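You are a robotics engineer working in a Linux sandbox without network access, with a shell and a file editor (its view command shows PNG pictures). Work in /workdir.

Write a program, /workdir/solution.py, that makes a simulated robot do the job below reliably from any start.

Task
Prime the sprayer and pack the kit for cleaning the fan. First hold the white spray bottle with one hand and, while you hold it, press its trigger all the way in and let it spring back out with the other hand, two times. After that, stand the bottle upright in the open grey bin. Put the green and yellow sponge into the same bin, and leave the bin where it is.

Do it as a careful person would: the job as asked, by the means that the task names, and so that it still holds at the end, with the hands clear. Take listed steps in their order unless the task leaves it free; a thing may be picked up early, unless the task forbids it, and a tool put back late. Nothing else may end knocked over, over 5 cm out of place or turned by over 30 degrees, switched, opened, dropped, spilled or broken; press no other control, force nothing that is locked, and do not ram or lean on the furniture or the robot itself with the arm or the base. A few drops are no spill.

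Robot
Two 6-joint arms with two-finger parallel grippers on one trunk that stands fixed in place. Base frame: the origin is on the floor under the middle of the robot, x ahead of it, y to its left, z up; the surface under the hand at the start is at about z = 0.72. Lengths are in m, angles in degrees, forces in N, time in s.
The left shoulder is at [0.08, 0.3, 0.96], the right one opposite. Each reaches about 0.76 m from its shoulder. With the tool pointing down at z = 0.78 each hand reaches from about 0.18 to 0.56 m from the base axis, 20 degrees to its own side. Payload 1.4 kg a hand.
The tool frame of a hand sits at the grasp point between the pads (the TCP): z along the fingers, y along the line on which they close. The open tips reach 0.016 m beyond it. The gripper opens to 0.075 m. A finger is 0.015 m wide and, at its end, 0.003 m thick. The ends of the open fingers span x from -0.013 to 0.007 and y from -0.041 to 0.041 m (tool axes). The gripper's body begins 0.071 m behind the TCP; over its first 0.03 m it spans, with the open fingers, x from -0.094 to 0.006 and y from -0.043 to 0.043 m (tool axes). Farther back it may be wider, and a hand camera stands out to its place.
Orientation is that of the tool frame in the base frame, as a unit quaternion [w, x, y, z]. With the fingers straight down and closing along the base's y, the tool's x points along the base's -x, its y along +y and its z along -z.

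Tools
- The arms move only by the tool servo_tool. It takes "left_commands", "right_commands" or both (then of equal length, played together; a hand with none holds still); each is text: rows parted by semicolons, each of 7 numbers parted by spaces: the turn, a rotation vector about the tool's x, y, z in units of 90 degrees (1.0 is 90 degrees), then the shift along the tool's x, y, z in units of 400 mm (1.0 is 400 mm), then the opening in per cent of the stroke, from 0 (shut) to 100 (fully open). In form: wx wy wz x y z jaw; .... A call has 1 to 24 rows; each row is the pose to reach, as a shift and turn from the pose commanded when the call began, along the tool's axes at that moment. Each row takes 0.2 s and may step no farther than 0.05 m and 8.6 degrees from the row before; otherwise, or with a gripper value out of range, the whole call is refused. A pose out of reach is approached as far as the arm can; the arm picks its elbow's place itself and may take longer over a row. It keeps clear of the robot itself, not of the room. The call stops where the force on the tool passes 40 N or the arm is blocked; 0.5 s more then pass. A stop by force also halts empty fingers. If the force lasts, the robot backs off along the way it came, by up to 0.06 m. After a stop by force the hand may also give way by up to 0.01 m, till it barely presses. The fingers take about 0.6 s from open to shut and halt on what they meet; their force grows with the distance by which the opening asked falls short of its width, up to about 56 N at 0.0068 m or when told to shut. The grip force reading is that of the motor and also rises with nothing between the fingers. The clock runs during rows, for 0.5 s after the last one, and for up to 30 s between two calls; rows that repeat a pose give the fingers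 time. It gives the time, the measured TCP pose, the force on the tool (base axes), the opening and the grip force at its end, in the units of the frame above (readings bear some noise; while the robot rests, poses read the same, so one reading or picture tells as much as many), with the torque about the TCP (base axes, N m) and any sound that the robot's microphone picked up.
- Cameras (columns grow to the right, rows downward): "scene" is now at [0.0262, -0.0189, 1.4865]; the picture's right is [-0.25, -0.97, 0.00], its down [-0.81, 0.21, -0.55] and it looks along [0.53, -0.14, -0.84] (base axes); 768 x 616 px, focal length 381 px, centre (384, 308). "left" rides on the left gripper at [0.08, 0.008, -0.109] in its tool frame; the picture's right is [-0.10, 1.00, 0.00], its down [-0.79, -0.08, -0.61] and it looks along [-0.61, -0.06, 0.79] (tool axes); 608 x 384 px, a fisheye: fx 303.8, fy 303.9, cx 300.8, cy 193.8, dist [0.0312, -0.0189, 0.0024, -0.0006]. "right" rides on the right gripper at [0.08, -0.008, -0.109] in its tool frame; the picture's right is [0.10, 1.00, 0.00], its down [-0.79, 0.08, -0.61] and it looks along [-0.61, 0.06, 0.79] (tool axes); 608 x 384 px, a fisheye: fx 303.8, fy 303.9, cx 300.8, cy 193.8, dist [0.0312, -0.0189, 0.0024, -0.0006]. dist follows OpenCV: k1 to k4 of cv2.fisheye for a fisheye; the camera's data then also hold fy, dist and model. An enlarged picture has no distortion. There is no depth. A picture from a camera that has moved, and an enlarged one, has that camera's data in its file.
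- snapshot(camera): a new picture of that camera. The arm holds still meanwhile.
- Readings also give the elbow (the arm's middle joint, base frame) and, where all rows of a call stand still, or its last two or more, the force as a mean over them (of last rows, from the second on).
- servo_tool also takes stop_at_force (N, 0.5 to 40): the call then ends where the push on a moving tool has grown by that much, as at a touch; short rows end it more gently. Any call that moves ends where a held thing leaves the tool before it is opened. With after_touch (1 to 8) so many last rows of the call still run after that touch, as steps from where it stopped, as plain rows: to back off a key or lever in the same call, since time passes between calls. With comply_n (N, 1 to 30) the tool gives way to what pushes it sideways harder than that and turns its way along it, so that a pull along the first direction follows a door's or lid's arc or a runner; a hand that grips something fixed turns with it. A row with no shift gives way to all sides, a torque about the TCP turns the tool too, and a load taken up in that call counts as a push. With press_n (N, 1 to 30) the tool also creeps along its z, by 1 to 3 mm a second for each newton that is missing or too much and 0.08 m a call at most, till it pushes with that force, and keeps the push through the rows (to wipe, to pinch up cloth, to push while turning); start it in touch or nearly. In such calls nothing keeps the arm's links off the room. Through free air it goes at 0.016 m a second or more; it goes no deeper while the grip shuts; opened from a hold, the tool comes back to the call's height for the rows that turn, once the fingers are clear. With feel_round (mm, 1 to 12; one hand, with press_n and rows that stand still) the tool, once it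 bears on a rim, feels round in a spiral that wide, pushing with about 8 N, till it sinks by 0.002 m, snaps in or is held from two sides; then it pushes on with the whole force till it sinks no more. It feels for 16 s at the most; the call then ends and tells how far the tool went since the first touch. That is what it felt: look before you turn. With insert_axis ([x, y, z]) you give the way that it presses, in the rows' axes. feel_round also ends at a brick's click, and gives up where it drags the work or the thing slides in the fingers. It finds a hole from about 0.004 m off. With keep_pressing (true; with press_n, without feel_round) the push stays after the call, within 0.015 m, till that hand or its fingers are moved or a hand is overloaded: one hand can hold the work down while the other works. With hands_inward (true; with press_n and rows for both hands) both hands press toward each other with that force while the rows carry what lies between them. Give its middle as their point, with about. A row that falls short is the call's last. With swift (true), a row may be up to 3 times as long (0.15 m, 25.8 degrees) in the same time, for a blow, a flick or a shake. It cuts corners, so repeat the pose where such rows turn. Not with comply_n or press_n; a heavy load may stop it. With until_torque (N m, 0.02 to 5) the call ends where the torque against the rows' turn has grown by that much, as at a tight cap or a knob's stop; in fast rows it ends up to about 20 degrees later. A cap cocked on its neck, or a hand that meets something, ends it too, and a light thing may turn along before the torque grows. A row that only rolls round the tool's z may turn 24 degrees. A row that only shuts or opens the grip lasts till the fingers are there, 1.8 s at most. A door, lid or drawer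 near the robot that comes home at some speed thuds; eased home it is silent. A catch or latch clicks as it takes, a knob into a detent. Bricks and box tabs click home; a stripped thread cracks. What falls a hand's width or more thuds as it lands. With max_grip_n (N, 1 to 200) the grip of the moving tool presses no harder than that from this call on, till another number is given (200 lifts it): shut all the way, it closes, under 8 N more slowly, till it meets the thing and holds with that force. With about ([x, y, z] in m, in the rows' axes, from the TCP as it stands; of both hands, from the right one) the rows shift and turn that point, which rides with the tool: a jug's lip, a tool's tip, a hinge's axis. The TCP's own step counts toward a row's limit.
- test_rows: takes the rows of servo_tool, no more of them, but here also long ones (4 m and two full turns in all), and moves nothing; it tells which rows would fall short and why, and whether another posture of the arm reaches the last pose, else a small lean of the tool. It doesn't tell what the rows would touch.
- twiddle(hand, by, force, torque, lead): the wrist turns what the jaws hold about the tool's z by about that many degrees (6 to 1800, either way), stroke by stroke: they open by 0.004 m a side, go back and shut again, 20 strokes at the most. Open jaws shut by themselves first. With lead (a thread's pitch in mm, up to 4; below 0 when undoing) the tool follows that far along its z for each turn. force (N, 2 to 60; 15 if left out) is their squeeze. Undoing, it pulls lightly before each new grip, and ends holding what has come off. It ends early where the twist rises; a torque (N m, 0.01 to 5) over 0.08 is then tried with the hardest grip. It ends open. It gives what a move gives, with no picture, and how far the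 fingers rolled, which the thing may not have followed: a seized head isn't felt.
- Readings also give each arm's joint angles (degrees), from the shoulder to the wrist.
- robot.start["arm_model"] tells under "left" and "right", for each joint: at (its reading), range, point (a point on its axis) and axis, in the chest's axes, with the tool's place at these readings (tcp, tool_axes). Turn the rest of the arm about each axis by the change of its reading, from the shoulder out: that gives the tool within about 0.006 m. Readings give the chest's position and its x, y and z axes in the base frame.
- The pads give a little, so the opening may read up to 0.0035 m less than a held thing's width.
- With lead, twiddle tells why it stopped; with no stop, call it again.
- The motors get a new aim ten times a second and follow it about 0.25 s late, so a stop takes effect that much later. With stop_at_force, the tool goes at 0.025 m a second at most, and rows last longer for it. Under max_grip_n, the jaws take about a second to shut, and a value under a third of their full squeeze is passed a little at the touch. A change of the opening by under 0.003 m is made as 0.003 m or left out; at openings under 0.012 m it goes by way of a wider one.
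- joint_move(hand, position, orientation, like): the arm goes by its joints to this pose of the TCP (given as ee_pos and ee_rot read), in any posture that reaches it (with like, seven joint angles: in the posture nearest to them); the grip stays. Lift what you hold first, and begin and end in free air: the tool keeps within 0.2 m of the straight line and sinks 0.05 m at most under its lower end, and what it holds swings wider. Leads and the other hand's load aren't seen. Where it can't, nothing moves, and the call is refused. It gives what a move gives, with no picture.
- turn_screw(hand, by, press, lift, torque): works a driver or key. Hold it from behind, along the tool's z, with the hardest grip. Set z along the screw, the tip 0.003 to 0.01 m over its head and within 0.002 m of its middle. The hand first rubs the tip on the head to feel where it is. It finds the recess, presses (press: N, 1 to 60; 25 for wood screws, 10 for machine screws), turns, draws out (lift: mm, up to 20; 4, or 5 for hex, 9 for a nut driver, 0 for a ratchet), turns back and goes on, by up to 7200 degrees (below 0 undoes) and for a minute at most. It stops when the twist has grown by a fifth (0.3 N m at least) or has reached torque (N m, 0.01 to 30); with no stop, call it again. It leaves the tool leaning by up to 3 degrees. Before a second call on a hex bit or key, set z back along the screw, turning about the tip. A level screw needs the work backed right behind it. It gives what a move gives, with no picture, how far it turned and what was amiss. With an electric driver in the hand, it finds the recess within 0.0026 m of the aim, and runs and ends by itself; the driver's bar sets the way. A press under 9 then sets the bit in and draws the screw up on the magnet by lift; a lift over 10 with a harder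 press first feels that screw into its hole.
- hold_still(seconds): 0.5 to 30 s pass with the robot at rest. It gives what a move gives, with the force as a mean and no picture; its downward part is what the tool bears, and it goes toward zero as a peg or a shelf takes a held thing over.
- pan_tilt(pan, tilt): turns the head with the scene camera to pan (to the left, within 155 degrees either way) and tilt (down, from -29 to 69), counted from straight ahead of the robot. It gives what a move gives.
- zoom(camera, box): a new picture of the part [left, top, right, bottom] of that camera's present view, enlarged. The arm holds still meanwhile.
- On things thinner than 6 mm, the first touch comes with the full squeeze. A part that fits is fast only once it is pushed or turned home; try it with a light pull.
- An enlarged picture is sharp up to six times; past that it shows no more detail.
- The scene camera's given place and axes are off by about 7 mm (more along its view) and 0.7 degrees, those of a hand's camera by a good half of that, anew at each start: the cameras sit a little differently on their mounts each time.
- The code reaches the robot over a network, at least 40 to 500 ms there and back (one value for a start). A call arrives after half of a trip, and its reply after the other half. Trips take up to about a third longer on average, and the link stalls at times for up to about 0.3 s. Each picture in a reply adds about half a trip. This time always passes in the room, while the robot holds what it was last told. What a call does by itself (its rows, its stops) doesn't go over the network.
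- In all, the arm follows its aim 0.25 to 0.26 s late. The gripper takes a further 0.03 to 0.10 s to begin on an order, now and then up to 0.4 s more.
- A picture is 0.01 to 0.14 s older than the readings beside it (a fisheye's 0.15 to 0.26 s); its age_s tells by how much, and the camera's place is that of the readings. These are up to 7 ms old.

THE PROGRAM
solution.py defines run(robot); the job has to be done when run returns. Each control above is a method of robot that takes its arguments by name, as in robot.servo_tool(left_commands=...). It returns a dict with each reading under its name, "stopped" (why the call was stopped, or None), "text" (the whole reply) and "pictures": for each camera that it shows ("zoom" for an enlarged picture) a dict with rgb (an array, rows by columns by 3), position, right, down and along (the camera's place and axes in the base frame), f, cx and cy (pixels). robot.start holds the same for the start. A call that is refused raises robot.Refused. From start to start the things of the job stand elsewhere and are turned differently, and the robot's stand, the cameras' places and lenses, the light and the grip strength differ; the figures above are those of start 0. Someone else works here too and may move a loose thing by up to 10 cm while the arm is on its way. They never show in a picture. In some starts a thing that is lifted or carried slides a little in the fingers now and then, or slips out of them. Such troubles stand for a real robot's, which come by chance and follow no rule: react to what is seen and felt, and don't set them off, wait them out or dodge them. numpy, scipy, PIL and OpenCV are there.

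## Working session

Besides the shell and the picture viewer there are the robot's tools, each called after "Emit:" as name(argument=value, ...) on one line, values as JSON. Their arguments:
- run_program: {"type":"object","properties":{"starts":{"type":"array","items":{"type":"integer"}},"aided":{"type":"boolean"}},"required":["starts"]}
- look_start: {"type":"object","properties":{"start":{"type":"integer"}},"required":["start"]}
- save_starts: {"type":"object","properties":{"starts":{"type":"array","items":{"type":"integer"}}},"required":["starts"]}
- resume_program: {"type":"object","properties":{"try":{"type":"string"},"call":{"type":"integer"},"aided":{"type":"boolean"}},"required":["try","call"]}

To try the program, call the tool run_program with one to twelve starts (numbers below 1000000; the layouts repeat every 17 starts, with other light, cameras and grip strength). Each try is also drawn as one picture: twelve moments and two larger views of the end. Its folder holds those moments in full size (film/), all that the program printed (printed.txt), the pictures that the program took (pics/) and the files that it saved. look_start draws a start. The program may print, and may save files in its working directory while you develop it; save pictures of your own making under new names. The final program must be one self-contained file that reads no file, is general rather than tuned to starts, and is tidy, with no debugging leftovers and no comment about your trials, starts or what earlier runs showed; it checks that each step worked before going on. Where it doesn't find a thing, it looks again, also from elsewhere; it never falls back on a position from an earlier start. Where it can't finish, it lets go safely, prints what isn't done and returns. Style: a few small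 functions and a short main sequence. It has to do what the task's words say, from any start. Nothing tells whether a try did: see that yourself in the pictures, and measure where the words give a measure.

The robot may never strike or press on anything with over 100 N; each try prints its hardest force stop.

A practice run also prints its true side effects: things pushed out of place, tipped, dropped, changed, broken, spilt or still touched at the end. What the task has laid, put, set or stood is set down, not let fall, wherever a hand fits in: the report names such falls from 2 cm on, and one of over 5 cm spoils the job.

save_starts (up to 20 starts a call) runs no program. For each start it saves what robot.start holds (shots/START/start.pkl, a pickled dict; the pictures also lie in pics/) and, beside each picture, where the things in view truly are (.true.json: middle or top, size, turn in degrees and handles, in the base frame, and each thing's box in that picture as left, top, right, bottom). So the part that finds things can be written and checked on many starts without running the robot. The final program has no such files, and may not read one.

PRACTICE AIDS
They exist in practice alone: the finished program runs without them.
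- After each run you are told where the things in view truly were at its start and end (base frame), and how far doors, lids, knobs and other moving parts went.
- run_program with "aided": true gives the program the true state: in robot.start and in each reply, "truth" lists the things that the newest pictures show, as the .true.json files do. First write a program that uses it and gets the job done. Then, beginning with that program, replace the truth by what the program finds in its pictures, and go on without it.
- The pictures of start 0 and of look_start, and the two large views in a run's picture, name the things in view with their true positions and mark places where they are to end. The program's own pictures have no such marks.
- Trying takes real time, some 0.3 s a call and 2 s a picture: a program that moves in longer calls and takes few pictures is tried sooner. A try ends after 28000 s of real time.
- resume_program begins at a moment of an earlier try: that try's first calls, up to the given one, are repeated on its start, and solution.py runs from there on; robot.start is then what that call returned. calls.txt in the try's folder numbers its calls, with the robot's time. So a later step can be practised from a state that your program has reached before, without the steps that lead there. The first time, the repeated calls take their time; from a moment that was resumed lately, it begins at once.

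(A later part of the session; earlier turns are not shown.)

```bash
cd /workdir && ls && wc -l src/* solution.py && cat src/c_rig.py
```

```text
build.py
dev
pics
runs
shots
solution.py
src
start0
tmp
   211 src/a_geo.py
   234 src/b_see.py
   214 src/c_rig.py
   174 src/d_plan.py
   249 src/e_job.py
    56 src/z_dev.py
  1144 solution.py
  2282 total


# ------------------------------------------------------------------ moving and looking

class Rig:
    """The robot, with what each hand is asked for (goal) and what its motors are told (aim)."""

    def __init__(self, robot):
        self.robot, self.state = robot, robot.start
        self.goal = {hand: self.pose(hand) for hand in SIDE}
        self.aim = dict(self.goal)
        self.trim = {hand: np.zeros(6) for hand in SIDE}
        self.load = {hand: 0.0 for hand in SIDE}
        self.jaw = {hand: 100 for hand in SIDE}
        self.mount = {hand: (0.8, np.zeros(3)) for hand in SIDE}
        self.offset = {hand: np.zeros(3) for hand in SIDE}
        self.held, self.places, self.tried, self.relays = {}, {}, [], []
        self.bench, self.presses = None, 0

    def pose(self, hand):
        w, x, y, z = self.state[hand + '_ee_rot']
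        return frame(self.state[hand + '_ee_pos'], Rotation.from_quat([x, y, z, w]).as_matrix())

    def width(self, hand):
        return self.state[hand + '_width']

    def command(self, hand, T, load):
        q = ik(hand, T)
        q += sag(hand, q, load) + self.trim[hand]
        q[3:] = np.clip(q[3:], LOWEST[3:] + 1.5, HIGHEST[3:] - 1.5)
        return fk(hand, q)

    def start_afresh(self, hand):
        """After a stop both arms stay where they are; an arm out of reach stays as far as it got."""
        self.goal[hand], self.trim[hand] = self.pose(hand), np.zeros(6)
        if self.state['stopped']:
            self.aim, self.load[hand] = {side: self.pose(side) for side in SIDE}, 0.0
        else:
            self.aim[hand] = self.command(hand, self.goal[hand], self.load[hand])

    def move(self, hand, path, loads=None, **options):
        """Follow a path of poses while bearing the loads."""
        path = [off_base(T) for T in path]
        loads = [self.load[hand]] * len(path) if loads is None else loads
        least = min(-8, slack(ik(hand, self.goal[hand])).min() - 1)
        if any(slack(ik(hand, T)).min() < least for T in path):
            raise Trouble(f'the {hand} arm cannot go that way')
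        rows = [self.aim[hand]]
        for T, load in zip(path, loads):
            rows += line(rows[-1], self.command(hand, T, load), 0.046, 8)
        self.goal[hand], self.load[hand] = path[-1], loads[-1]
        for k in range(1, len(rows), 24):
            gaps = [gap(self.aim[hand], T) for T in rows[k:k + 24]]
            text = '; '.join(' '.join(f'{v:.5f}' for v in (*(w / 90), *(d / 0.4), self.jaw[hand])) for d, w in gaps)
            try:
                self.state = self.robot.servo_tool(**{hand + '_commands': text}, **options)
            except self.robot.Refused as why:
                raise Trouble(why)
            self.aim[hand] = rows[k:k + 24][-1]
            record(self, hand)  #DEV
            why = self.state['stopped'] or next((key for key in self.state if 'out of reach' in key), None)
            if why:
                note('STOP', hand, why)  #DEV
                self.start_afresh(hand)
                raise Trouble(why)

    def glide(self, hand, *corners, pace=0.018):
        self.move(hand, smooth([self.goal[hand], *corners], pace))

    def settle(self, hand, within=0.003):
        """Work off what friction and sag have left between the goal and the reading."""
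        for _ in range(3):
            if steps(self.goal[hand], self.pose(hand), within, 2) < 1:
                break
            lag = ik(hand, self.goal[hand]) - ik(hand, self.pose(hand))
            self.trim[hand] = np.clip(self.trim[hand] + 0.9 * lag, -2, 2)
            self.move(hand, [self.goal[hand]] * 2)

    def grip(self, hand, jaw, force=200):
        self.jaw[hand] = jaw
        self.move(hand, [self.goal[hand]] * (4 if force == 200 else 7), max_grip_n=force)

    def come(self, hand, T):
        """From home to a pose, arriving from above."""
        self.move(hand, way_home(hand, T)[::-1])

    def leave(self, hand, back=0.0):
        """Draw back along the fingers and go home."""
        for way in (back, 0.02, 0):
            start = backed(self.goal[hand], way)
            self.trim[hand] = np.zeros(6)
            with suppress(Trouble):
                self.move(hand, line(self.goal[hand], start, 0.018) + way_home(hand, start)[1:])
                if steps(self.aim[hand], self.pose(hand), 0.01, 2) > 1:
                    note('RESYNC', hand, gap(self.aim[hand], self.pose(hand)))  #DEV
                    self.aim[hand] = self.pose(hand)
                return
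        raise Trouble(f'the {hand} hand is caught')

    def look_ahead(self, pan, tilt):
        if np.abs(np.subtract(self.state['head pan, tilt'], (pan, tilt))).max() > 2:
            self.state = self.robot.pan_tilt(pan=pan, tilt=tilt)

    def picture(self, camera):
        reply = self.robot.snapshot(camera=camera)
        truth(self, reply)  #DEV
        return reply['pictures'][camera]

    def hand_picture(self, hand):
        """The camera's place is corrected by where the open fingertips have shown most clearly."""
        T, picture = self.pose(hand), self.picture(hand)
        if self.jaw[hand] == 100:
            seen, overlap = fit(picture, FINGERS, T, ON_HAND)
            SHOWN.pop()  #DEV
            if overlap > self.mount[hand][0]:
                self.mount[hand] = overlap, gap(T, seen)[0]
                note('mount', hand, (gap(T, seen)[0] * 1000).round(1), '%.2f' % overlap)  #DEV
        return dict(picture, position=picture['position'] - T[:3, :3] @ self.mount[hand][1])

    def close_up(self, picture, thing, T):
        centre = point(T, thing.centre)
        u, v = project(picture, centre)
        half = max(52, 1.3 * thing.radius * picture['f'] / np.dot(centre - picture['position'], picture['along']))
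        rows, columns = picture['rgb'].shape[:2]
        u, v = np.clip(u, half, columns - half), np.clip(v, half, rows - half)
        cut = np.clip([u - half, v - half, u + half, v + half], 0, [columns, rows, columns, rows])
        return self.robot.zoom(camera='scene', box=[int(edge) for edge in cut])['pictures']['zoom']


HEAD_VIEWS = [(5, 56), (-22, 52), (30, 52), (5, 42)]


def screens_of_bin(rig):
    """What may hide a part of the bin from the head's camera: the right arm, the bottle and the sponge."""
    points, _, tool = joints('right', ik('right', rig.pose('right')))
    outlines = {'bottle': whole_bottle_shape(), 'sponge': SPONGE.shape}
    things = [(outlines[name], T) for name, T in rig.places.items() if name in outlines]
    return [(limb_shape([*points[1:5], tool[:3, 3]]), np.eye(4)), *things]


def locate(rig, picture, thing):
    """Note the thing's place if it shows in the picture of the head's camera."""
    screens = screens_of_bin(rig) if thing is BIN else []
    for guess in search(picture, thing):
        T, overlap = fit(rig.close_up(picture, thing, guess), thing, guess, ON_TABLE, screens)
        note('locate', thing.name, T[:2, 3], '%.0f' % yaw(T), '%.2f' % overlap, versus(thing, T))  #DEV
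        half_hidden = rig.bench is not None and distance(BIN, rig.bench, point(T, thing.centre)) == 0
        if overlap > (0.5 if half_hidden or thing is BOTTLE else 0.65):
            rig.places[thing.name] = T
            return


def survey(rig, *needed):
    """Find the things afresh, turning the head till the bin and the needed ones have shown."""
    rig.places = {}
    for view in HEAD_VIEWS:
        rig.look_ahead(*view)
        picture = rig.picture('scene')
        for thing in (BOTTLE, SPONGE, BIN):
            if thing.name not in rig.places:
                locate(rig, picture, thing)
        missing = [thing.name for thing in (BIN, *needed) if thing.name not in rig.places]
        if not missing:
            rig.bench = rig.places['bin'] if rig.bench is None else rig.bench
            return
    raise Trouble(f'the {missing[0]} is not to be seen standing on the table')


def check_bin(rig):
    T = rig.places['bin']
    seen, overlap = fit(rig.close_up(rig.picture('scene'), BIN, T), BIN, T, ON_TABLE, screens_of_bin(rig))
    note('check bin', (1000 * gap(T, seen)[0]).round(), gap(T, seen)[1].round(), '%.2f' % overlap)  #DEV
    if overlap < 0.5 or steps(T, seen, 0.025, 10) > 1:
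        raise Trouble('the bin is not where it was')


def sight(rig, hand, thing, T):
    """The thing's pose near T, as the hand's camera sees it."""
    picture = rig.hand_picture(hand)
    seen, overlap = fit(picture, thing, match(picture, thing, [T], level=False)[1], FROM_HAND)
    moved = point(seen, thing.centre) - point(T, thing.centre)  #DEV
    note('sight', hand, thing.name, (moved * 1000).round(), gap(T, seen)[1].round(1), '%.2f' % overlap, versus(thing, seen))  #DEV
    LOOKS.append((hand, thing.name, picture, T, seen, dict(TRUTH), rig.pose(hand), -rig.mount[hand][1]))  #DEV
    if overlap < 0.5:
        raise Trouble(f'the {thing.name} is not where it was')
    return seen if rig.held else standing(rig, hand, thing, seen)


def standing(rig, hand, thing, seen):
    """The seen pose set upright. Notes its offset from the head's view; a large one has to show twice to be trusted."""
    T, usual = upright(seen, thing.centre), rig.offset[hand]
    rig.offset[hand] = offset = (T - rig.places[thing.name])[:3, 3]
    if min(np.linalg.norm(offset[:2]), np.linalg.norm((offset - usual)[:2])) > 0.028:
        rig.tried.pop()
        raise Trouble(f'the {thing.name} may have been moved')
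    return T


def for_hand(rig, hand, T):
    """A place that the head's camera saw, as the hand reckons it; sideways, only a part of the offset carries over."""
    return shifted(T, rig.offset[hand] * [0.85, 0.65, 1])


def trigger_seen_off(rig, T, pull):
    """Whether the left camera clearly shows the trigger at another angle than this one."""
    picture, overlaps = rig.hand_picture('left'), {}
    for angle in (0, FULL_PULL / 2, FULL_PULL):
        model = BOTTLE._replace(shape=sprayer_shape(angle))
        S, overlaps[angle] = fit(picture, model, match(picture, model, [T], level=False)[1], FROM_HAND)
        if angle != pull: SHOWN.pop()  #DEV
        else: at = (1000 * point(np.linalg.inv(S), rig.pose('left')[:3, 3])).round()  #DEV
    note('trigger', pull, np.array(list(overlaps.values())).round(2), at)  #DEV
    LOOKS.append(('left', 'trigger', picture, T, pull, dict(TRUTH), rig.pose('left'), -rig.mount['left'][1]))  #DEV
    return max(overlaps.values()) > max(0.5, overlaps[pull] + 0.03)
```

```bash
cd /workdir && cat src/e_job.py
```

```text
# ------------------------------------------------------------------ handling

def close_in(rig, hand, thing, T, grip):
    """Bring the open hand to a grip on the thing, looking twice on the way; gives the thing's pose as last seen."""
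    view = viewpoint(rig, hand, thing, T, grip)
    rig.come(hand, backed(T @ view, STANDOFF))
    T = sight(rig, hand, thing, T)
    rig.glide(hand, backed(T @ view, 0.06))
    T = sight(rig, hand, thing, T)
    rig.glide(hand, backed(T @ grip, 0.04))
    rig.settle(hand)
    rig.glide(hand, T @ grip)
    if thing is BOTTLE:
        rig.settle(hand)
    show(rig, hand, 'close')  #DEV
    return T


def holds(rig, hand, thing):
    low, high = (0.018, 0.030) if thing is BOTTLE else (0.025, 0.066)
    return low < rig.width(hand) < high


def check_hold(rig, hand, thing):
    if not holds(rig, hand, thing):
        raise Trouble(f'the {hand} hand has no good hold of the {thing.name}')


def take(rig, hand, thing, grip, twist=0):
    T, askew = rig.places[thing.name], spun(np.eye(4), twist) @ grip
    rig.tried.append((hand, T @ askew))
    close_in(rig, hand, thing, T, askew)
    rig.grip(hand, 0, 200 if thing is BOTTLE else 5)
    show(rig, hand, 'shut'); tell(rig, hand, thing)  #DEV
    check_hold(rig, hand, thing)
    rig.held[hand] = thing, rig.goal[hand]


def carry(rig, hand, *corners):
    """Take up the held thing's weight, if the hand does not bear it yet, and carry it through the corners."""
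    thing, rig.trim[hand] = rig.held[hand][0], np.zeros(6)
    loads = list(np.arange(rig.load[hand] + 1.5, thing.weight, 1.5))
    path = [raised(rig.goal[hand], load / 1000) for load in loads]
    path += smooth([path[-1] if path else rig.goal[hand], *corners], 0.018)
    rig.move(hand, path, loads + [thing.weight] * (len(path) - len(loads)))
    show(rig, hand, 'carried'); tell(rig, hand, thing)  #DEV
    check_hold(rig, hand, thing)


def carry_to(rig, hand, spot, grip):
    """Carry the held thing low over the table till it hangs just above a spot."""
    thing, start = rig.held[hand]
    end = for_hand(rig, hand, spot) @ grip
    carry(rig, hand, *way_over(rig, hand, thing, start, end, spot))
    rig.tried.append((hand, spot @ grip))
    rig.held[hand], rig.places[thing.name] = (thing, end), spot


def lower(rig, hand, T):
    """Lower the held thing till the tool is at T and the ground takes its weight."""
    path = smooth([rig.goal[hand], T], 0.008)
    loads = [rig.load[hand]] * len(path) + list(np.linspace(rig.load[hand], 0, 7))
    rig.move(hand, path + [raised(T, -0.004)] * 7, loads)
    show(rig, hand, 'down'); tell(rig, hand, rig.held[hand][0])  #DEV
    rig.goal[hand] = raised(T, (rig.pose(hand) - T)[2, 3])


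def sponge_clings(rig, hand):
    """Draw the fingers off the sponge, and shut them above it to feel whether it has come along.

    The joints' friction shifts the hand sideways as it starts to rise, so it opens only after that.
    """
    rig.glide(hand, raised(rig.goal[hand], 0.009))
    show(rig, hand, 'eased'); tell(rig, hand, SPONGE)  #DEV
    rig.grip(hand, 100)
    show(rig, hand, 'opened'); tell(rig, hand, SPONGE)  #DEV
    rig.glide(hand, shifted(rig.goal[hand], [-0.015, 0, 0.055]), pace=0.005)
    show(rig, hand, 'risen'); tell(rig, hand, SPONGE)  #DEV
    rig.grip(hand, 0, 5)
    if holds(rig, hand, SPONGE): note('CLINGS', rig.width(hand))  #DEV
    return holds(rig, hand, SPONGE)


def set_down(rig, hand, T):
    thing = rig.held[hand][0]
    for _ in range(3):
        lower(rig, hand, T if thing is BOTTLE else raised(T, -0.003))
        if thing is BOTTLE or not sponge_clings(rig, hand):
            break
    del rig.held[hand]
    rig.grip(hand, 100)
    show(rig, hand, 'open'); tell(rig, hand, thing)  #DEV


def put_back(rig, hand):
    """Return a thing that is still held to the last free spot, clear of the bin's walls."""
    thing, rest = rig.held[hand]
    rig.load[hand] = min(rig.load[hand], thing.weight)
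    here = rig.goal[hand]
    if np.linalg.norm((here - rest)[:2, 3]) > 0.03:
        height = 0.16 if distance(BIN, rig.places['bin'], [*here[:2, 3], TABLE]) < 0.06 else CARRY_HEIGHT
        carry(rig, hand, raised(here, (rest - here)[2, 3] + height), raised(rest, height), raised(rest, HOLD_HEIGHT))
    set_down(rig, hand, rest)


def let_go(rig):
    """Set down what is still held, and bring the open hands home."""
    for hand in SIDE:
        if hand in rig.held and holds(rig, hand, rig.held[hand][0]):
            with suppress(Trouble):
                put_back(rig, hand)
        rig.held.pop(hand, None)
        if steps(rig.goal[hand], home(hand), 0.01, 3) > 1 or rig.jaw[hand] < 100:
            rig.move(hand, [rig.goal[hand]] * 4, np.linspace(rig.load[hand], 0, 4))
            rig.grip(hand, 100)
            rig.leave(hand, 0.06)


# ------------------------------------------------------------------ the job

PRESSES, ROUNDS = 2, 14


def relay(rig, thing, hand, grip, twist, spot):
    """Move the thing to where the right hand can take it."""
    note('relay', thing.name, hand, 'pitch %.0f' % np.degrees(np.arcsin(-grip[2, 2])), 'twist', twist, spot[:2, 3], '%.0f' % yaw(spot))  #DEV
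    take(rig, hand, thing, grip, twist)
    carry_to(rig, hand, spot, grip)
    set_down(rig, hand, rig.held[hand][1])
    rig.relays.append(thing.name)
    rig.leave(hand, STANDOFF if thing is BOTTLE else 0.05)


def press_trigger(rig, T):
    """Pinch the trigger against the collar till it stops, then let it spring out."""
    width = 1
    for _ in range(4):
        try:
            rig.grip('left', 0, 28)
        except Trouble:
            continue
        finally:  #DEV
            show(rig, 'left', 'pinch'); show(rig, 'right', 'holder'); tell(rig, 'left', BOTTLE)  #DEV
        if abs(rig.width('left') - width) < 0.001:
            break
        width = rig.width('left')
    pressed = 0.034 < width < 0.06 and not trigger_seen_off(rig, T, FULL_PULL)
    rig.grip('left', 100)
    show(rig, 'left', 'unpinch'); tell(rig, 'left', BOTTLE)  #DEV
    check_hold(rig, 'right', BOTTLE)
    if not pressed:
        raise Trouble('the trigger did not go all the way in')
    rig.presses += 1
    if trigger_seen_off(rig, T, 0):
        raise Trouble('the trigger did not spring back')


def prime(rig, grip):
    carry_to(rig, 'right', priming_spot(rig, grip), grip)
    T = rig.pose('right') @ np.linalg.inv(grip)
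    note('prime at', T[:3, 3], '%.0f' % yaw(T), ik('left', T @ pinch_grip(T)).round())  #DEV
    T = close_in(rig, 'left', BOTTLE, T, pinch_grip(T))
    while rig.presses < PRESSES:
        press_trigger(rig, T)
    rig.leave('left', STANDOFF)
    check_bin(rig)


def stow_bottle(rig, grip):
    beside, over, above = way_in(for_hand(rig, 'right', rig.places['bin']), grip)
    rest = rig.held['right'][1]
    if in_bin(rig, BOTTLE) is None:
        low = [raised(T, (rest - T)[2, 3] + 0.065) for T in (rest, between(rest, beside, 0.7))]
        carry(rig, 'right', *(in_reach('right', T, BOTTLE.weight, 4) for T in low), beside, over, above)
    else:
        carry(rig, 'right', raised(rest, HOLD_HEIGHT), above)
    set_down(rig, 'right', raised(above, -HOLD_HEIGHT))
    rig.leave('right', STANDOFF)


def stow_sponge(rig, grip):
    end = lengthwise(for_hand(rig, 'right', sponge_berth(rig)), grip) @ grip
    over = shifted(end, [-0.045, 0, 0.16])
    here = rig.goal['right']
    high = in_reach('right', raised(here, (over - here)[2, 3]), 0, 6)
    carry(rig, 'right', high, in_reach('right', over, 0, 4), raised(end, 0.07))
    rig.settle('right')
    set_down(rig, 'right', raised(end, 0.006))
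    rig.leave('right', STANDOFF)


def advance(rig, thing):
    """Bring the thing into the right hand's easy reach, or from there into the bin."""
    cost, grip = final_grip(rig, thing, rig.places[thing.name])
    note('final grip', thing.name, '%.3f' % cost, 'pitch %.0f' % np.degrees(np.arcsin(-grip[2, 2])))  #DEV
    bearable = (0.07 if thing is BOTTLE else 0.018) + 0.015 * rig.relays.count(thing.name)
    awkward = cost > bearable and in_bin(rig, thing) is None
    plan = awkward and plan_relay(rig, thing, 0.75 * cost)
    if plan:
        return relay(rig, thing, *plan)
    if cost == np.inf:
        raise Trouble(f'no hand can take the {thing.name} where it is')
    take(rig, 'right', thing, grip)
    if rig.presses < PRESSES:
        prime(rig, grip)
    (stow_bottle if thing is BOTTLE else stow_sponge)(rig, grip)


def next_thing(rig):
    """What is still to be packed, by a fresh look; the bottle has to leave room for the sponge."""
    survey(rig, BOTTLE)
    place = in_bin(rig, BOTTLE)
    if place is None or rig.presses < PRESSES:
        return BOTTLE
    if 'sponge' not in rig.places:
        survey(rig, BOTTLE, SPONGE)
    if in_bin(rig, SPONGE) is None:
        return SPONGE if place[0] > 0.025 else BOTTLE


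def report(rig, why):
    undone = ['the sprayer is not primed'] * (rig.presses < PRESSES)
    undone += [f'the {thing.name} is not seen in the bin' for thing in (BOTTLE, SPONGE)
               if not {'bin', thing.name} <= set(rig.places) or in_bin(rig, thing) is None]
    print(f'Not done: {", ".join(undone)} (last trouble: {why}).')


def run(robot):
    rig, why = Rig(robot), None
    with suppress(Trouble):
        for hand in SIDE:
            rig.leave(hand)
            rig.hand_picture(hand)
    for _ in range(ROUNDS):
        try:
            let_go(rig)
            thing = next_thing(rig)
            if thing is None:
                return print('Done: the sprayer is primed and stands in the bin with the sponge.')
            advance(rig, thing)
            rig.tried.clear()
        except Trouble as trouble:
            why = trouble
            note('TROUBLE', why)  #DEV
    with suppress(Trouble):
        let_go(rig)
    report(rig, why)
```

```bash
cd /workdir && cat src/a_geo.py && cat src/d_plan.py
```

```text
"""Prime the spray bottle with two hands, stand it in the grey bin and add the sponge."""
from collections import namedtuple
from contextlib import suppress
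from itertools import product

import cv2
import numpy as np
from scipy.spatial.transform import Rotation

SIDE = {'left': 1, 'right': -1}
TABLE = 0.72


class Trouble(Exception):
    """A step did not work."""


# ------------------------------------------------------------------ geometry

def frame(position, R=np.eye(3)):
    T = np.eye(4)
    T[:3, :3], T[:3, 3] = R, position
    return T


def rot(axis, degrees):
    c, s = np.cos(np.radians(degrees)), np.sin(np.radians(degrees))
    i, j = {'x': (1, 2), 'y': (2, 0), 'z': (0, 1)}[axis]
    R = np.eye(3)
    R[i, i], R[j, j], R[j, i], R[i, j] = c, c, s, -s
    return R


def turn(vector):
    return Rotation.from_rotvec(vector, degrees=True).as_matrix()


def tool_rot(heading, pitch):
    """The tool points along heading and pitch degrees down; it closes sideways, its camera below."""
    return rot('z', heading) @ rot('y', 90 + pitch)


def point(T, p):
    return np.asarray(p) @ T[:3, :3].T + T[:3, 3]


def shifted(T, shift):
    return frame(T[:3, 3] + shift, T[:3, :3])


def raised(T, height):
    return shifted(T, [0, 0, height])


def backed(T, distance):
    return T @ frame([0, 0, -distance])


def spun(T, degrees):
    return T @ frame([0, 0, 0], rot('z', degrees))


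def wrap(degrees):
    return (degrees + 180) % 360 - 180


def yaw(T):
    return np.degrees(np.arctan2(T[1, 0], T[0, 0]))


def upright(T, about):
    return frame(point(T, about), rot('z', yaw(T))) @ frame(-about)


def ramp(value, zero, one):
    return np.clip((value - zero) / (one - zero), 0, 1)


def gap(A, B):
    """Shift and turn from pose A to pose B, in A's axes."""
    D = np.linalg.inv(A) @ B
    return D[:3, 3], Rotation.from_matrix(D[:3, :3]).as_rotvec(degrees=True)


def steps(A, B, length, angle):
    shift, twist = gap(A, B)
    return max(np.linalg.norm(shift) / length, np.linalg.norm(twist) / angle)


def between(A, B, part):
    shift, twist = gap(A, B)
    return A @ frame(shift * part, turn(twist * part))


def line(A, B, length=0.03, angle=6.0):
    n = int(steps(A, B, length, angle)) + 1
    return [between(A, B, k / n) for k in range(1, n + 1)]


def smooth(corners, pace):
    """Poses along a chain of corners, starting and ending slowly."""
    marks = np.cumsum([0] + [steps(A, B, pace, 250 * pace) + 1e-6 for A, B in zip(corners, corners[1:])])
    time = np.linspace(0, 1, int(marks[-1]) + 4)[1:]
    parts = np.interp(marks[-1] * (time - 0.1 * np.sin(2 * np.pi * time)), marks, range(len(marks)))
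    legs = np.minimum(parts.astype(int), len(corners) - 2)
    return [between(corners[k], corners[k + 1], part - k) for k, part in zip(legs, parts)]


# ------------------------------------------------------------------ the arms

UPPER, FORE, FORE_UP, WRIST, HAND, OFFSET = 0.264, 0.245, 0.06, 0.074, 0.1663, 0.044
LOWEST = np.array([-120, -88, 22, -88, -88, -118])
HIGHEST = np.array([120, 118, 170, 88, 88, 118])
STIFFNESS = np.array([80, 70, 80, 10.5, 10.5, 10.5])  # N m per radian
STRAIN_LIMIT = 0.085


def first_joint(hand):
    return np.array([0.06, 0.3 * SIDE[hand], 0.96])


def joints(hand, q):
    """A point on each joint's axis, the axes, and the tool's pose."""
    A = rot('z', q[0])
    shoulder = first_joint(hand) + A @ [0.02, 0, 0]
    elbow = shoulder + A @ rot('y', q[1]) @ [0, 0, UPPER]
    wrist = elbow + A @ rot('y', q[1] + q[2] - 90) @ [FORE, 0, FORE_UP]
    B = A @ rot('y', q[1] + q[2] + q[3] - 90)
    knuckle = wrist + B @ [WRIST, 0, 0]
    R = B @ rot('z', q[4]) @ rot('y', 90) @ rot('z', q[5])
    points = np.array([first_joint(hand), shoulder, elbow, wrist, knuckle, knuckle])
    axes = np.array([A[:, 2], A[:, 1], A[:, 1], A[:, 1], B[:, 2], R[:, 2]])
    return points, axes, frame(knuckle + R @ [OFFSET, 0, HAND], R)


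def fk(hand, q):
    return joints(hand, q)[2]


def ik(hand, T):
    """Joint angles for a tool pose; beyond the reach the arm comes out stretched."""
    x, y, z = point(T, [-OFFSET, 0, -HAND]) - first_joint(hand)
    swing = np.degrees(np.arctan2(y, x))
    M = rot('z', -swing) @ T[:3, :3]
    bend = np.degrees(np.arcsin(np.clip(M[1, 2], -1, 1)))
    pitch = np.arctan2(-M[2, 2], M[0, 2])
    N = (rot('y', np.degrees(pitch)) @ rot('z', bend) @ rot('y', 90)).T @ M
    out, up = np.hypot(x, y) - 0.02 - WRIST * np.cos(pitch), z + WRIST * np.sin(pitch)
    fore = np.hypot(FORE, FORE_UP)
    fold = np.arccos(np.clip((out ** 2 + up ** 2 - UPPER ** 2 - fore ** 2) / (2 * UPPER * fore), -1, 1))
    lean = np.degrees(np.arctan2(out, up) - np.arctan2(fore * np.sin(fold), UPPER + fore * np.cos(fold)))
    elbow = np.degrees(fold + np.arctan2(FORE_UP, FORE))
    roll = np.degrees(np.arctan2(N[1, 0], N[0, 0]))
    return np.array([swing, lean, elbow, wrap(np.degrees(pitch) + 90 - lean - elbow), bend, roll])


def slack(q):
    """Degrees left to each joint's nearer limit."""
    return np.minimum(q - LOWEST, HIGHEST - q)


def sag(hand, q, load):
    """By how much the soft joints must be commanded ahead to bear a weight at the tool."""
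    points, axes, T = joints(hand, q)
    return np.degrees(load * np.cross(axes, T[:3, 3] - points)[:, 2] / STIFFNESS)


def strain(hand, T, load=0.0):
    """Cost of a pose: its sag in metres, more near a joint's limit, infinite beyond it."""
    q = ik(hand, T)
    led = q + sag(hand, q, load)
    least = min(slack(q).min(), slack(led).min())
    if least < 3:
        return np.inf
    return np.linalg.norm((fk(hand, led) - T)[:3, 3]) + 0.02 * ramp(least, 20, 3)


def in_reach(hand, T, load, most):
    """The pose, drawn toward the robot by up to so many centimetres if the arm would have to overstretch."""
    poses = [shifted(T, [-0.01 * k, 0, 0]) for k in range(most + 1)]
    return next((pose for pose in poses if strain(hand, pose, load) < STRAIN_LIMIT), poses[-1])


def off_base(T):
    """The pose, moved ahead where the hand's camera would meet the robot's base or shoulder."""
    x, _, z = point(T, [0.085, 0, -0.12])
    return shifted(T, [max(0, 0.189 - 0.4 * max(0, z - 0.885) - x), 0, 0])


def home(hand):
    return frame([0.24, 0.48 * SIDE[hand], 1.10], tool_rot(45 * SIDE[hand], 30))


def way_home(hand, T):
    """Up, with the hand levelled as far as the joints demand; then the arm folds and swings to its own side."""
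    path = [T]
    out, across, up = rot('z', ik(hand, T)[0]).T
    while T[2, 3] < 1.095:
        needed = np.clip(slack(ik(hand, T)).min(), -5, 8) - 0.01
        options = [frame(T[:3, 3] + 0.02 * up - inward * out, turn(-level * across) @ T[:3, :3])
                   for inward in (0, 0.01, -0.01, 0.025) for level in (0, 2, 4, 6, 9, 12, -4)]
        T = next((option for option in options if slack(ik(hand, option)).min() > needed), None)
        if T is None:
            break
        path += line(path[-1], T)
    first, last = ik(hand, path[-1]), ik(hand, home(hand))
    for part in np.linspace(0, 1, 200):
        pose = fk(hand, first + (last - first) * np.r_[part ** 2, [1 - (1 - part) ** 2] * 5])
        if steps(path[-1], pose, 0.032, 6.5) > 1:
            path.append(pose)
    return path + [home(hand)]


# ------------------------------------------------------------------ planning

HAND_BALLS = np.array([  # x, y, z and radius in the tool's frame
    *((x, side * y, z, r) for side in (1, -1) for x, y, z, r in
      [(0, 39, 8, 8), (-15, 44, -25, 18), (-20, 42, -50, 22), (-60, 42, -50, 22)]),
    (-44, 0, -85, 55), (-44, 0, -130, 45), (40, 0, -115, 12), (85, 0, -120, 20)]) / 1000
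STANDOFF, HOLD_HEIGHT, CARRY_HEIGHT = 0.10, 0.025, 0.04
BOTTLE_BERTH, BIN_FRONT = np.array([0.043, -0.005, 0]), -0.111


def distance(thing, T, points):
    """From points to the box round a thing."""
    beyond = np.abs(point(np.linalg.inv(T), points) - [0, 0, thing.size[2] / 2]) - thing.size / 2
    return np.linalg.norm(np.maximum(beyond, 0), axis=-1)


def others(rig, thing):
    seen = [(t, rig.places[t.name]) for t in (BIN, BOTTLE, SPONGE) if t is not thing and t.name in rig.places]
    return seen + [(PLATE, np.eye(4))]


def hand_room(hand, T, obstacles):
    """The least distance of the hand and forearm from the obstacles."""
    elbow, wrist, knuckle = joints(hand, ik(hand, T))[0][2:5]
    centres = np.vstack([point(T, HAND_BALLS[:, :3]), knuckle, np.linspace(wrist, elbow, 4)])
    radii = np.r_[HAND_BALLS[:, 3], [0.045] * 5]
    return min((distance(thing, place, centres) - radii).min() for thing, place in obstacles)


def foot_room(thing, T, obstacles):
    """The least distance of the thing's foot from the obstacles."""
    rim = np.array(list(product((-0.5, -0.25, 0, 0.25, 0.5), (-0.5, 0, 0.5), (0.02,)))) * thing.size
    return min(distance(other, place, point(T, rim)).min() for other, place in obstacles)


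def way_room(rig, thing, T, spot):
    return min(foot_room(thing, between(T, spot, part), others(rig, thing)) for part in np.linspace(0.2, 1, 7))


def grips(thing, final):
    """Tool poses in the thing's frame, across the bottle's head or the sponge's width, from either end."""
    if thing is BOTTLE:
        height, pitches = 0.253, (30, 35, 40, 45)
    else:
        height, pitches = 0.023, (53, 58) if final else (55, 65, 75, 85)
    return [frame([0, 0, height], tool_rot(end, pitch)) for end in (0, 180) for pitch in pitches]


def effort(rig, hand, thing, T):
    """Cost of taking up or setting down the thing with the tool at T; more where that was tried in vain."""
    cost = max(strain(hand, raised(T, CARRY_HEIGHT), thing.weight), strain(hand, T), strain(hand, backed(T, STANDOFF)))
    if cost == np.inf:
        return cost
    cost += 0.01 * ramp(min(ik(hand, pose)[2] for pose in (T, backed(T, STANDOFF))), 55, 30)
    cost += 0.012 * sum(ramp(steps(T, pose, 0.05, 15), 1, 0) for side, pose in rig.tried if side == hand)
    room = min(hand_room(hand, backed(T, back), others(rig, thing)) for back in np.linspace(0, STANDOFF, 4))
    return cost + 0.03 * ramp(room, 0.04, 0.012) if room > 0.012 else np.inf


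def viewpoint(rig, hand, thing, T, grip):
    """The grip itself, or one swung aside where the bottle's white tail would hide its collar from the camera."""
    if thing is not BOTTLE or grip[0, 2] < 0.3:
        return grip
    views = [(effort(rig, hand, thing, T @ view) - abs(aside) / 800 + abs(ik(hand, T @ view)[4]) / 5000, view)
             for aside in (50, -50, 38, -38, 26, -26) for view in [frame(grip[:3, 3], tool_rot(aside, 30))]]
    return min(views, key=lambda option: option[0])[1]


def pinch_grip(T):
    """Where the left hand, coming from its own side, has the trigger and the collar between its fingers."""
    side = np.sign(point(np.linalg.inv(T), first_joint('left'))[1])
    return frame([0.0155, 0.007 * side, 0.196], tool_rot(-90 * side, 0))


def in_bin(rig, thing):
    """The thing's place in the bin's frame, or None if it is outside."""
    p = gap(rig.places['bin'], rig.places[thing.name])[0]
    return p if (np.abs(p[:2]) < BIN.size[:2] / 2).all() else None


def sponge_berth(rig):
    """Midway between the bin's front wall and the bottle."""
    bottle = in_bin(rig, BOTTLE)[0] - BOTTLE.size[0] / 2
    return rig.places['bin'] @ frame([np.clip((BIN_FRONT + bottle) / 2, -0.062, -0.05), -0.001, 0])


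def lengthwise(place, grip):
    """The held thing's pose at a place, with the fingers pointing along the place's x."""
    return spun(place, 0 if grip[0, 2] > 0 else 180)


def way_in(place, grip):
    """Tool poses for the held bottle: high beside the bin, over its middle, and just above its far end."""
    stations = [((-0.04, 0.135, 0.16), 8), ((-0.04, -0.008, 0.16), 5), (BOTTLE_BERTH + [0, 0, HOLD_HEIGHT], 1)]
    return [in_reach('right', lengthwise(place @ frame(p), grip) @ grip, BOTTLE.weight, most) for p, most in stations]


def way_over(rig, hand, thing, start, end, spot):
    """Corners for carrying the thing low over the table, a little higher where something lies in the way."""
    height = CARRY_HEIGHT + 0.03 * (way_room(rig, thing, rig.places[thing.name], spot) < 0.015)
    high = [in_reach(hand, raised(between(start, end, part), height), thing.weight, 4) for part in (0, 0.5, 1)]
    return [raised(start, HOLD_HEIGHT), *high, raised(end, HOLD_HEIGHT)]


def passable(rig, hand, thing, start, grip, spot):
    corners = way_over(rig, hand, thing, start, spot @ grip, spot)
    return all(strain(hand, T, thing.weight) < 0.11 for T in smooth(corners, 0.04))


def final_grip(rig, thing, T):
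    """The right hand's best grip for the rest of the job, with the cost of taking it."""
    options = []
    for grip in grips(thing, final=True):
        cost = later = effort(rig, 'right', thing, T @ grip)
        if thing is SPONGE:
            later += 0.1 * abs(grip[2, 2])
        elif cost < np.inf:
            later = max(strain('right', pose, thing.weight) for pose in way_in(rig.places['bin'], grip))
        options.append((max(cost, later) + 0.1 * cost, cost if later < np.inf else later, grip))
    return min(options, key=lambda option: option[0])[1:]


def free_spots(rig, thing):
    """Poses on the table beside the bin where the thing has room, each with a cost for tightness and distance."""
    T = rig.places[thing.name]
    for x, y in product(np.arange(-0.11, 0.08, 0.03), np.arange(0.15, 0.46, 0.025)):
        p = point(rig.bench, [x, y, 0])
        for heading in range(-15, 91, 15):
            spot = frame(p, rot('z', heading))
            room = foot_room(thing, spot, others(rig, thing))
            if room > 0.02 and np.linalg.norm((p - first_joint('right'))[:2]) < 0.66:
                tight = 0.03 * ramp(room, 0.05, 0.02) + 0.01 * ramp(way_room(rig, thing, T, spot), 0.02, 0)
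                yield tight + 0.01 * (x < -0.1) + 0.02 * np.linalg.norm(p - T[:3, 3]), spot


def ranked(options):
    return [option[1:] for option in sorted(options, key=lambda option: option[0]) if option[0] < np.inf]


def priming_spot(rig, grip):
    """Where the right hand holds the bottle with ease and the left hand can get at its trigger."""
    options = []
    for cost, spot in free_spots(rig, BOTTLE):
        spot = lengthwise(spot, grip)
        pinch = raised(spot, HOLD_HEIGHT) @ pinch_grip(spot)
        ready = backed(pinch, STANDOFF)
        cost += effort(rig, 'right', BOTTLE, spot @ grip) + strain('left', pinch) + strain('left', ready)
        swing, *_, bend, _ = ik('left', ready)
        options.append((cost + 0.03 * (bend / 90) ** 2 + 0.03 * ramp(swing, -68, -85), spot))
    for spot, in ranked(options):
        if passable(rig, 'right', BOTTLE, rig.places['bottle'] @ grip, grip, spot):
            return spot
    raise Trouble('there is no room to prime the bottle')


def plan_relay(rig, thing, bound):
    """Hand, grip, twist and spot for bringing the thing to where the final grip costs less than the bound, or None.

    With a twist the jaws close askew on the bottle's head and so turn it into line with the hand.
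    """
    T, plans = rig.places[thing.name], []
    spots = [(cost, final_grip(rig, thing, spot)[0], spot) for cost, spot in free_spots(rig, thing)]
    spots = [(cost + final, spun(spot, flip)) for cost, final, spot in spots for flip in (0, 180) if final < bound]
    twists = (0, 12, -12, 24, -24, 34, -34) if thing is BOTTLE else (0,)
    for hand, grip in product(SIDE, grips(thing, final=False)):
        first, twist = min((effort(rig, hand, thing, spun(T, a) @ grip) + abs(a) / 1000, a) for a in twists)
        for later, spot in spots if first < np.inf else []:
            second = effort(rig, hand, thing, spot @ grip)
            plans.append((first ** 3 + second ** 3 + later ** 3, hand, grip, twist, spot))
    for hand, grip, twist, spot in ranked(plans):
        if passable(rig, hand, thing, spun(T, twist) @ grip, grip, spot):
            return hand, grip, twist, spot
```

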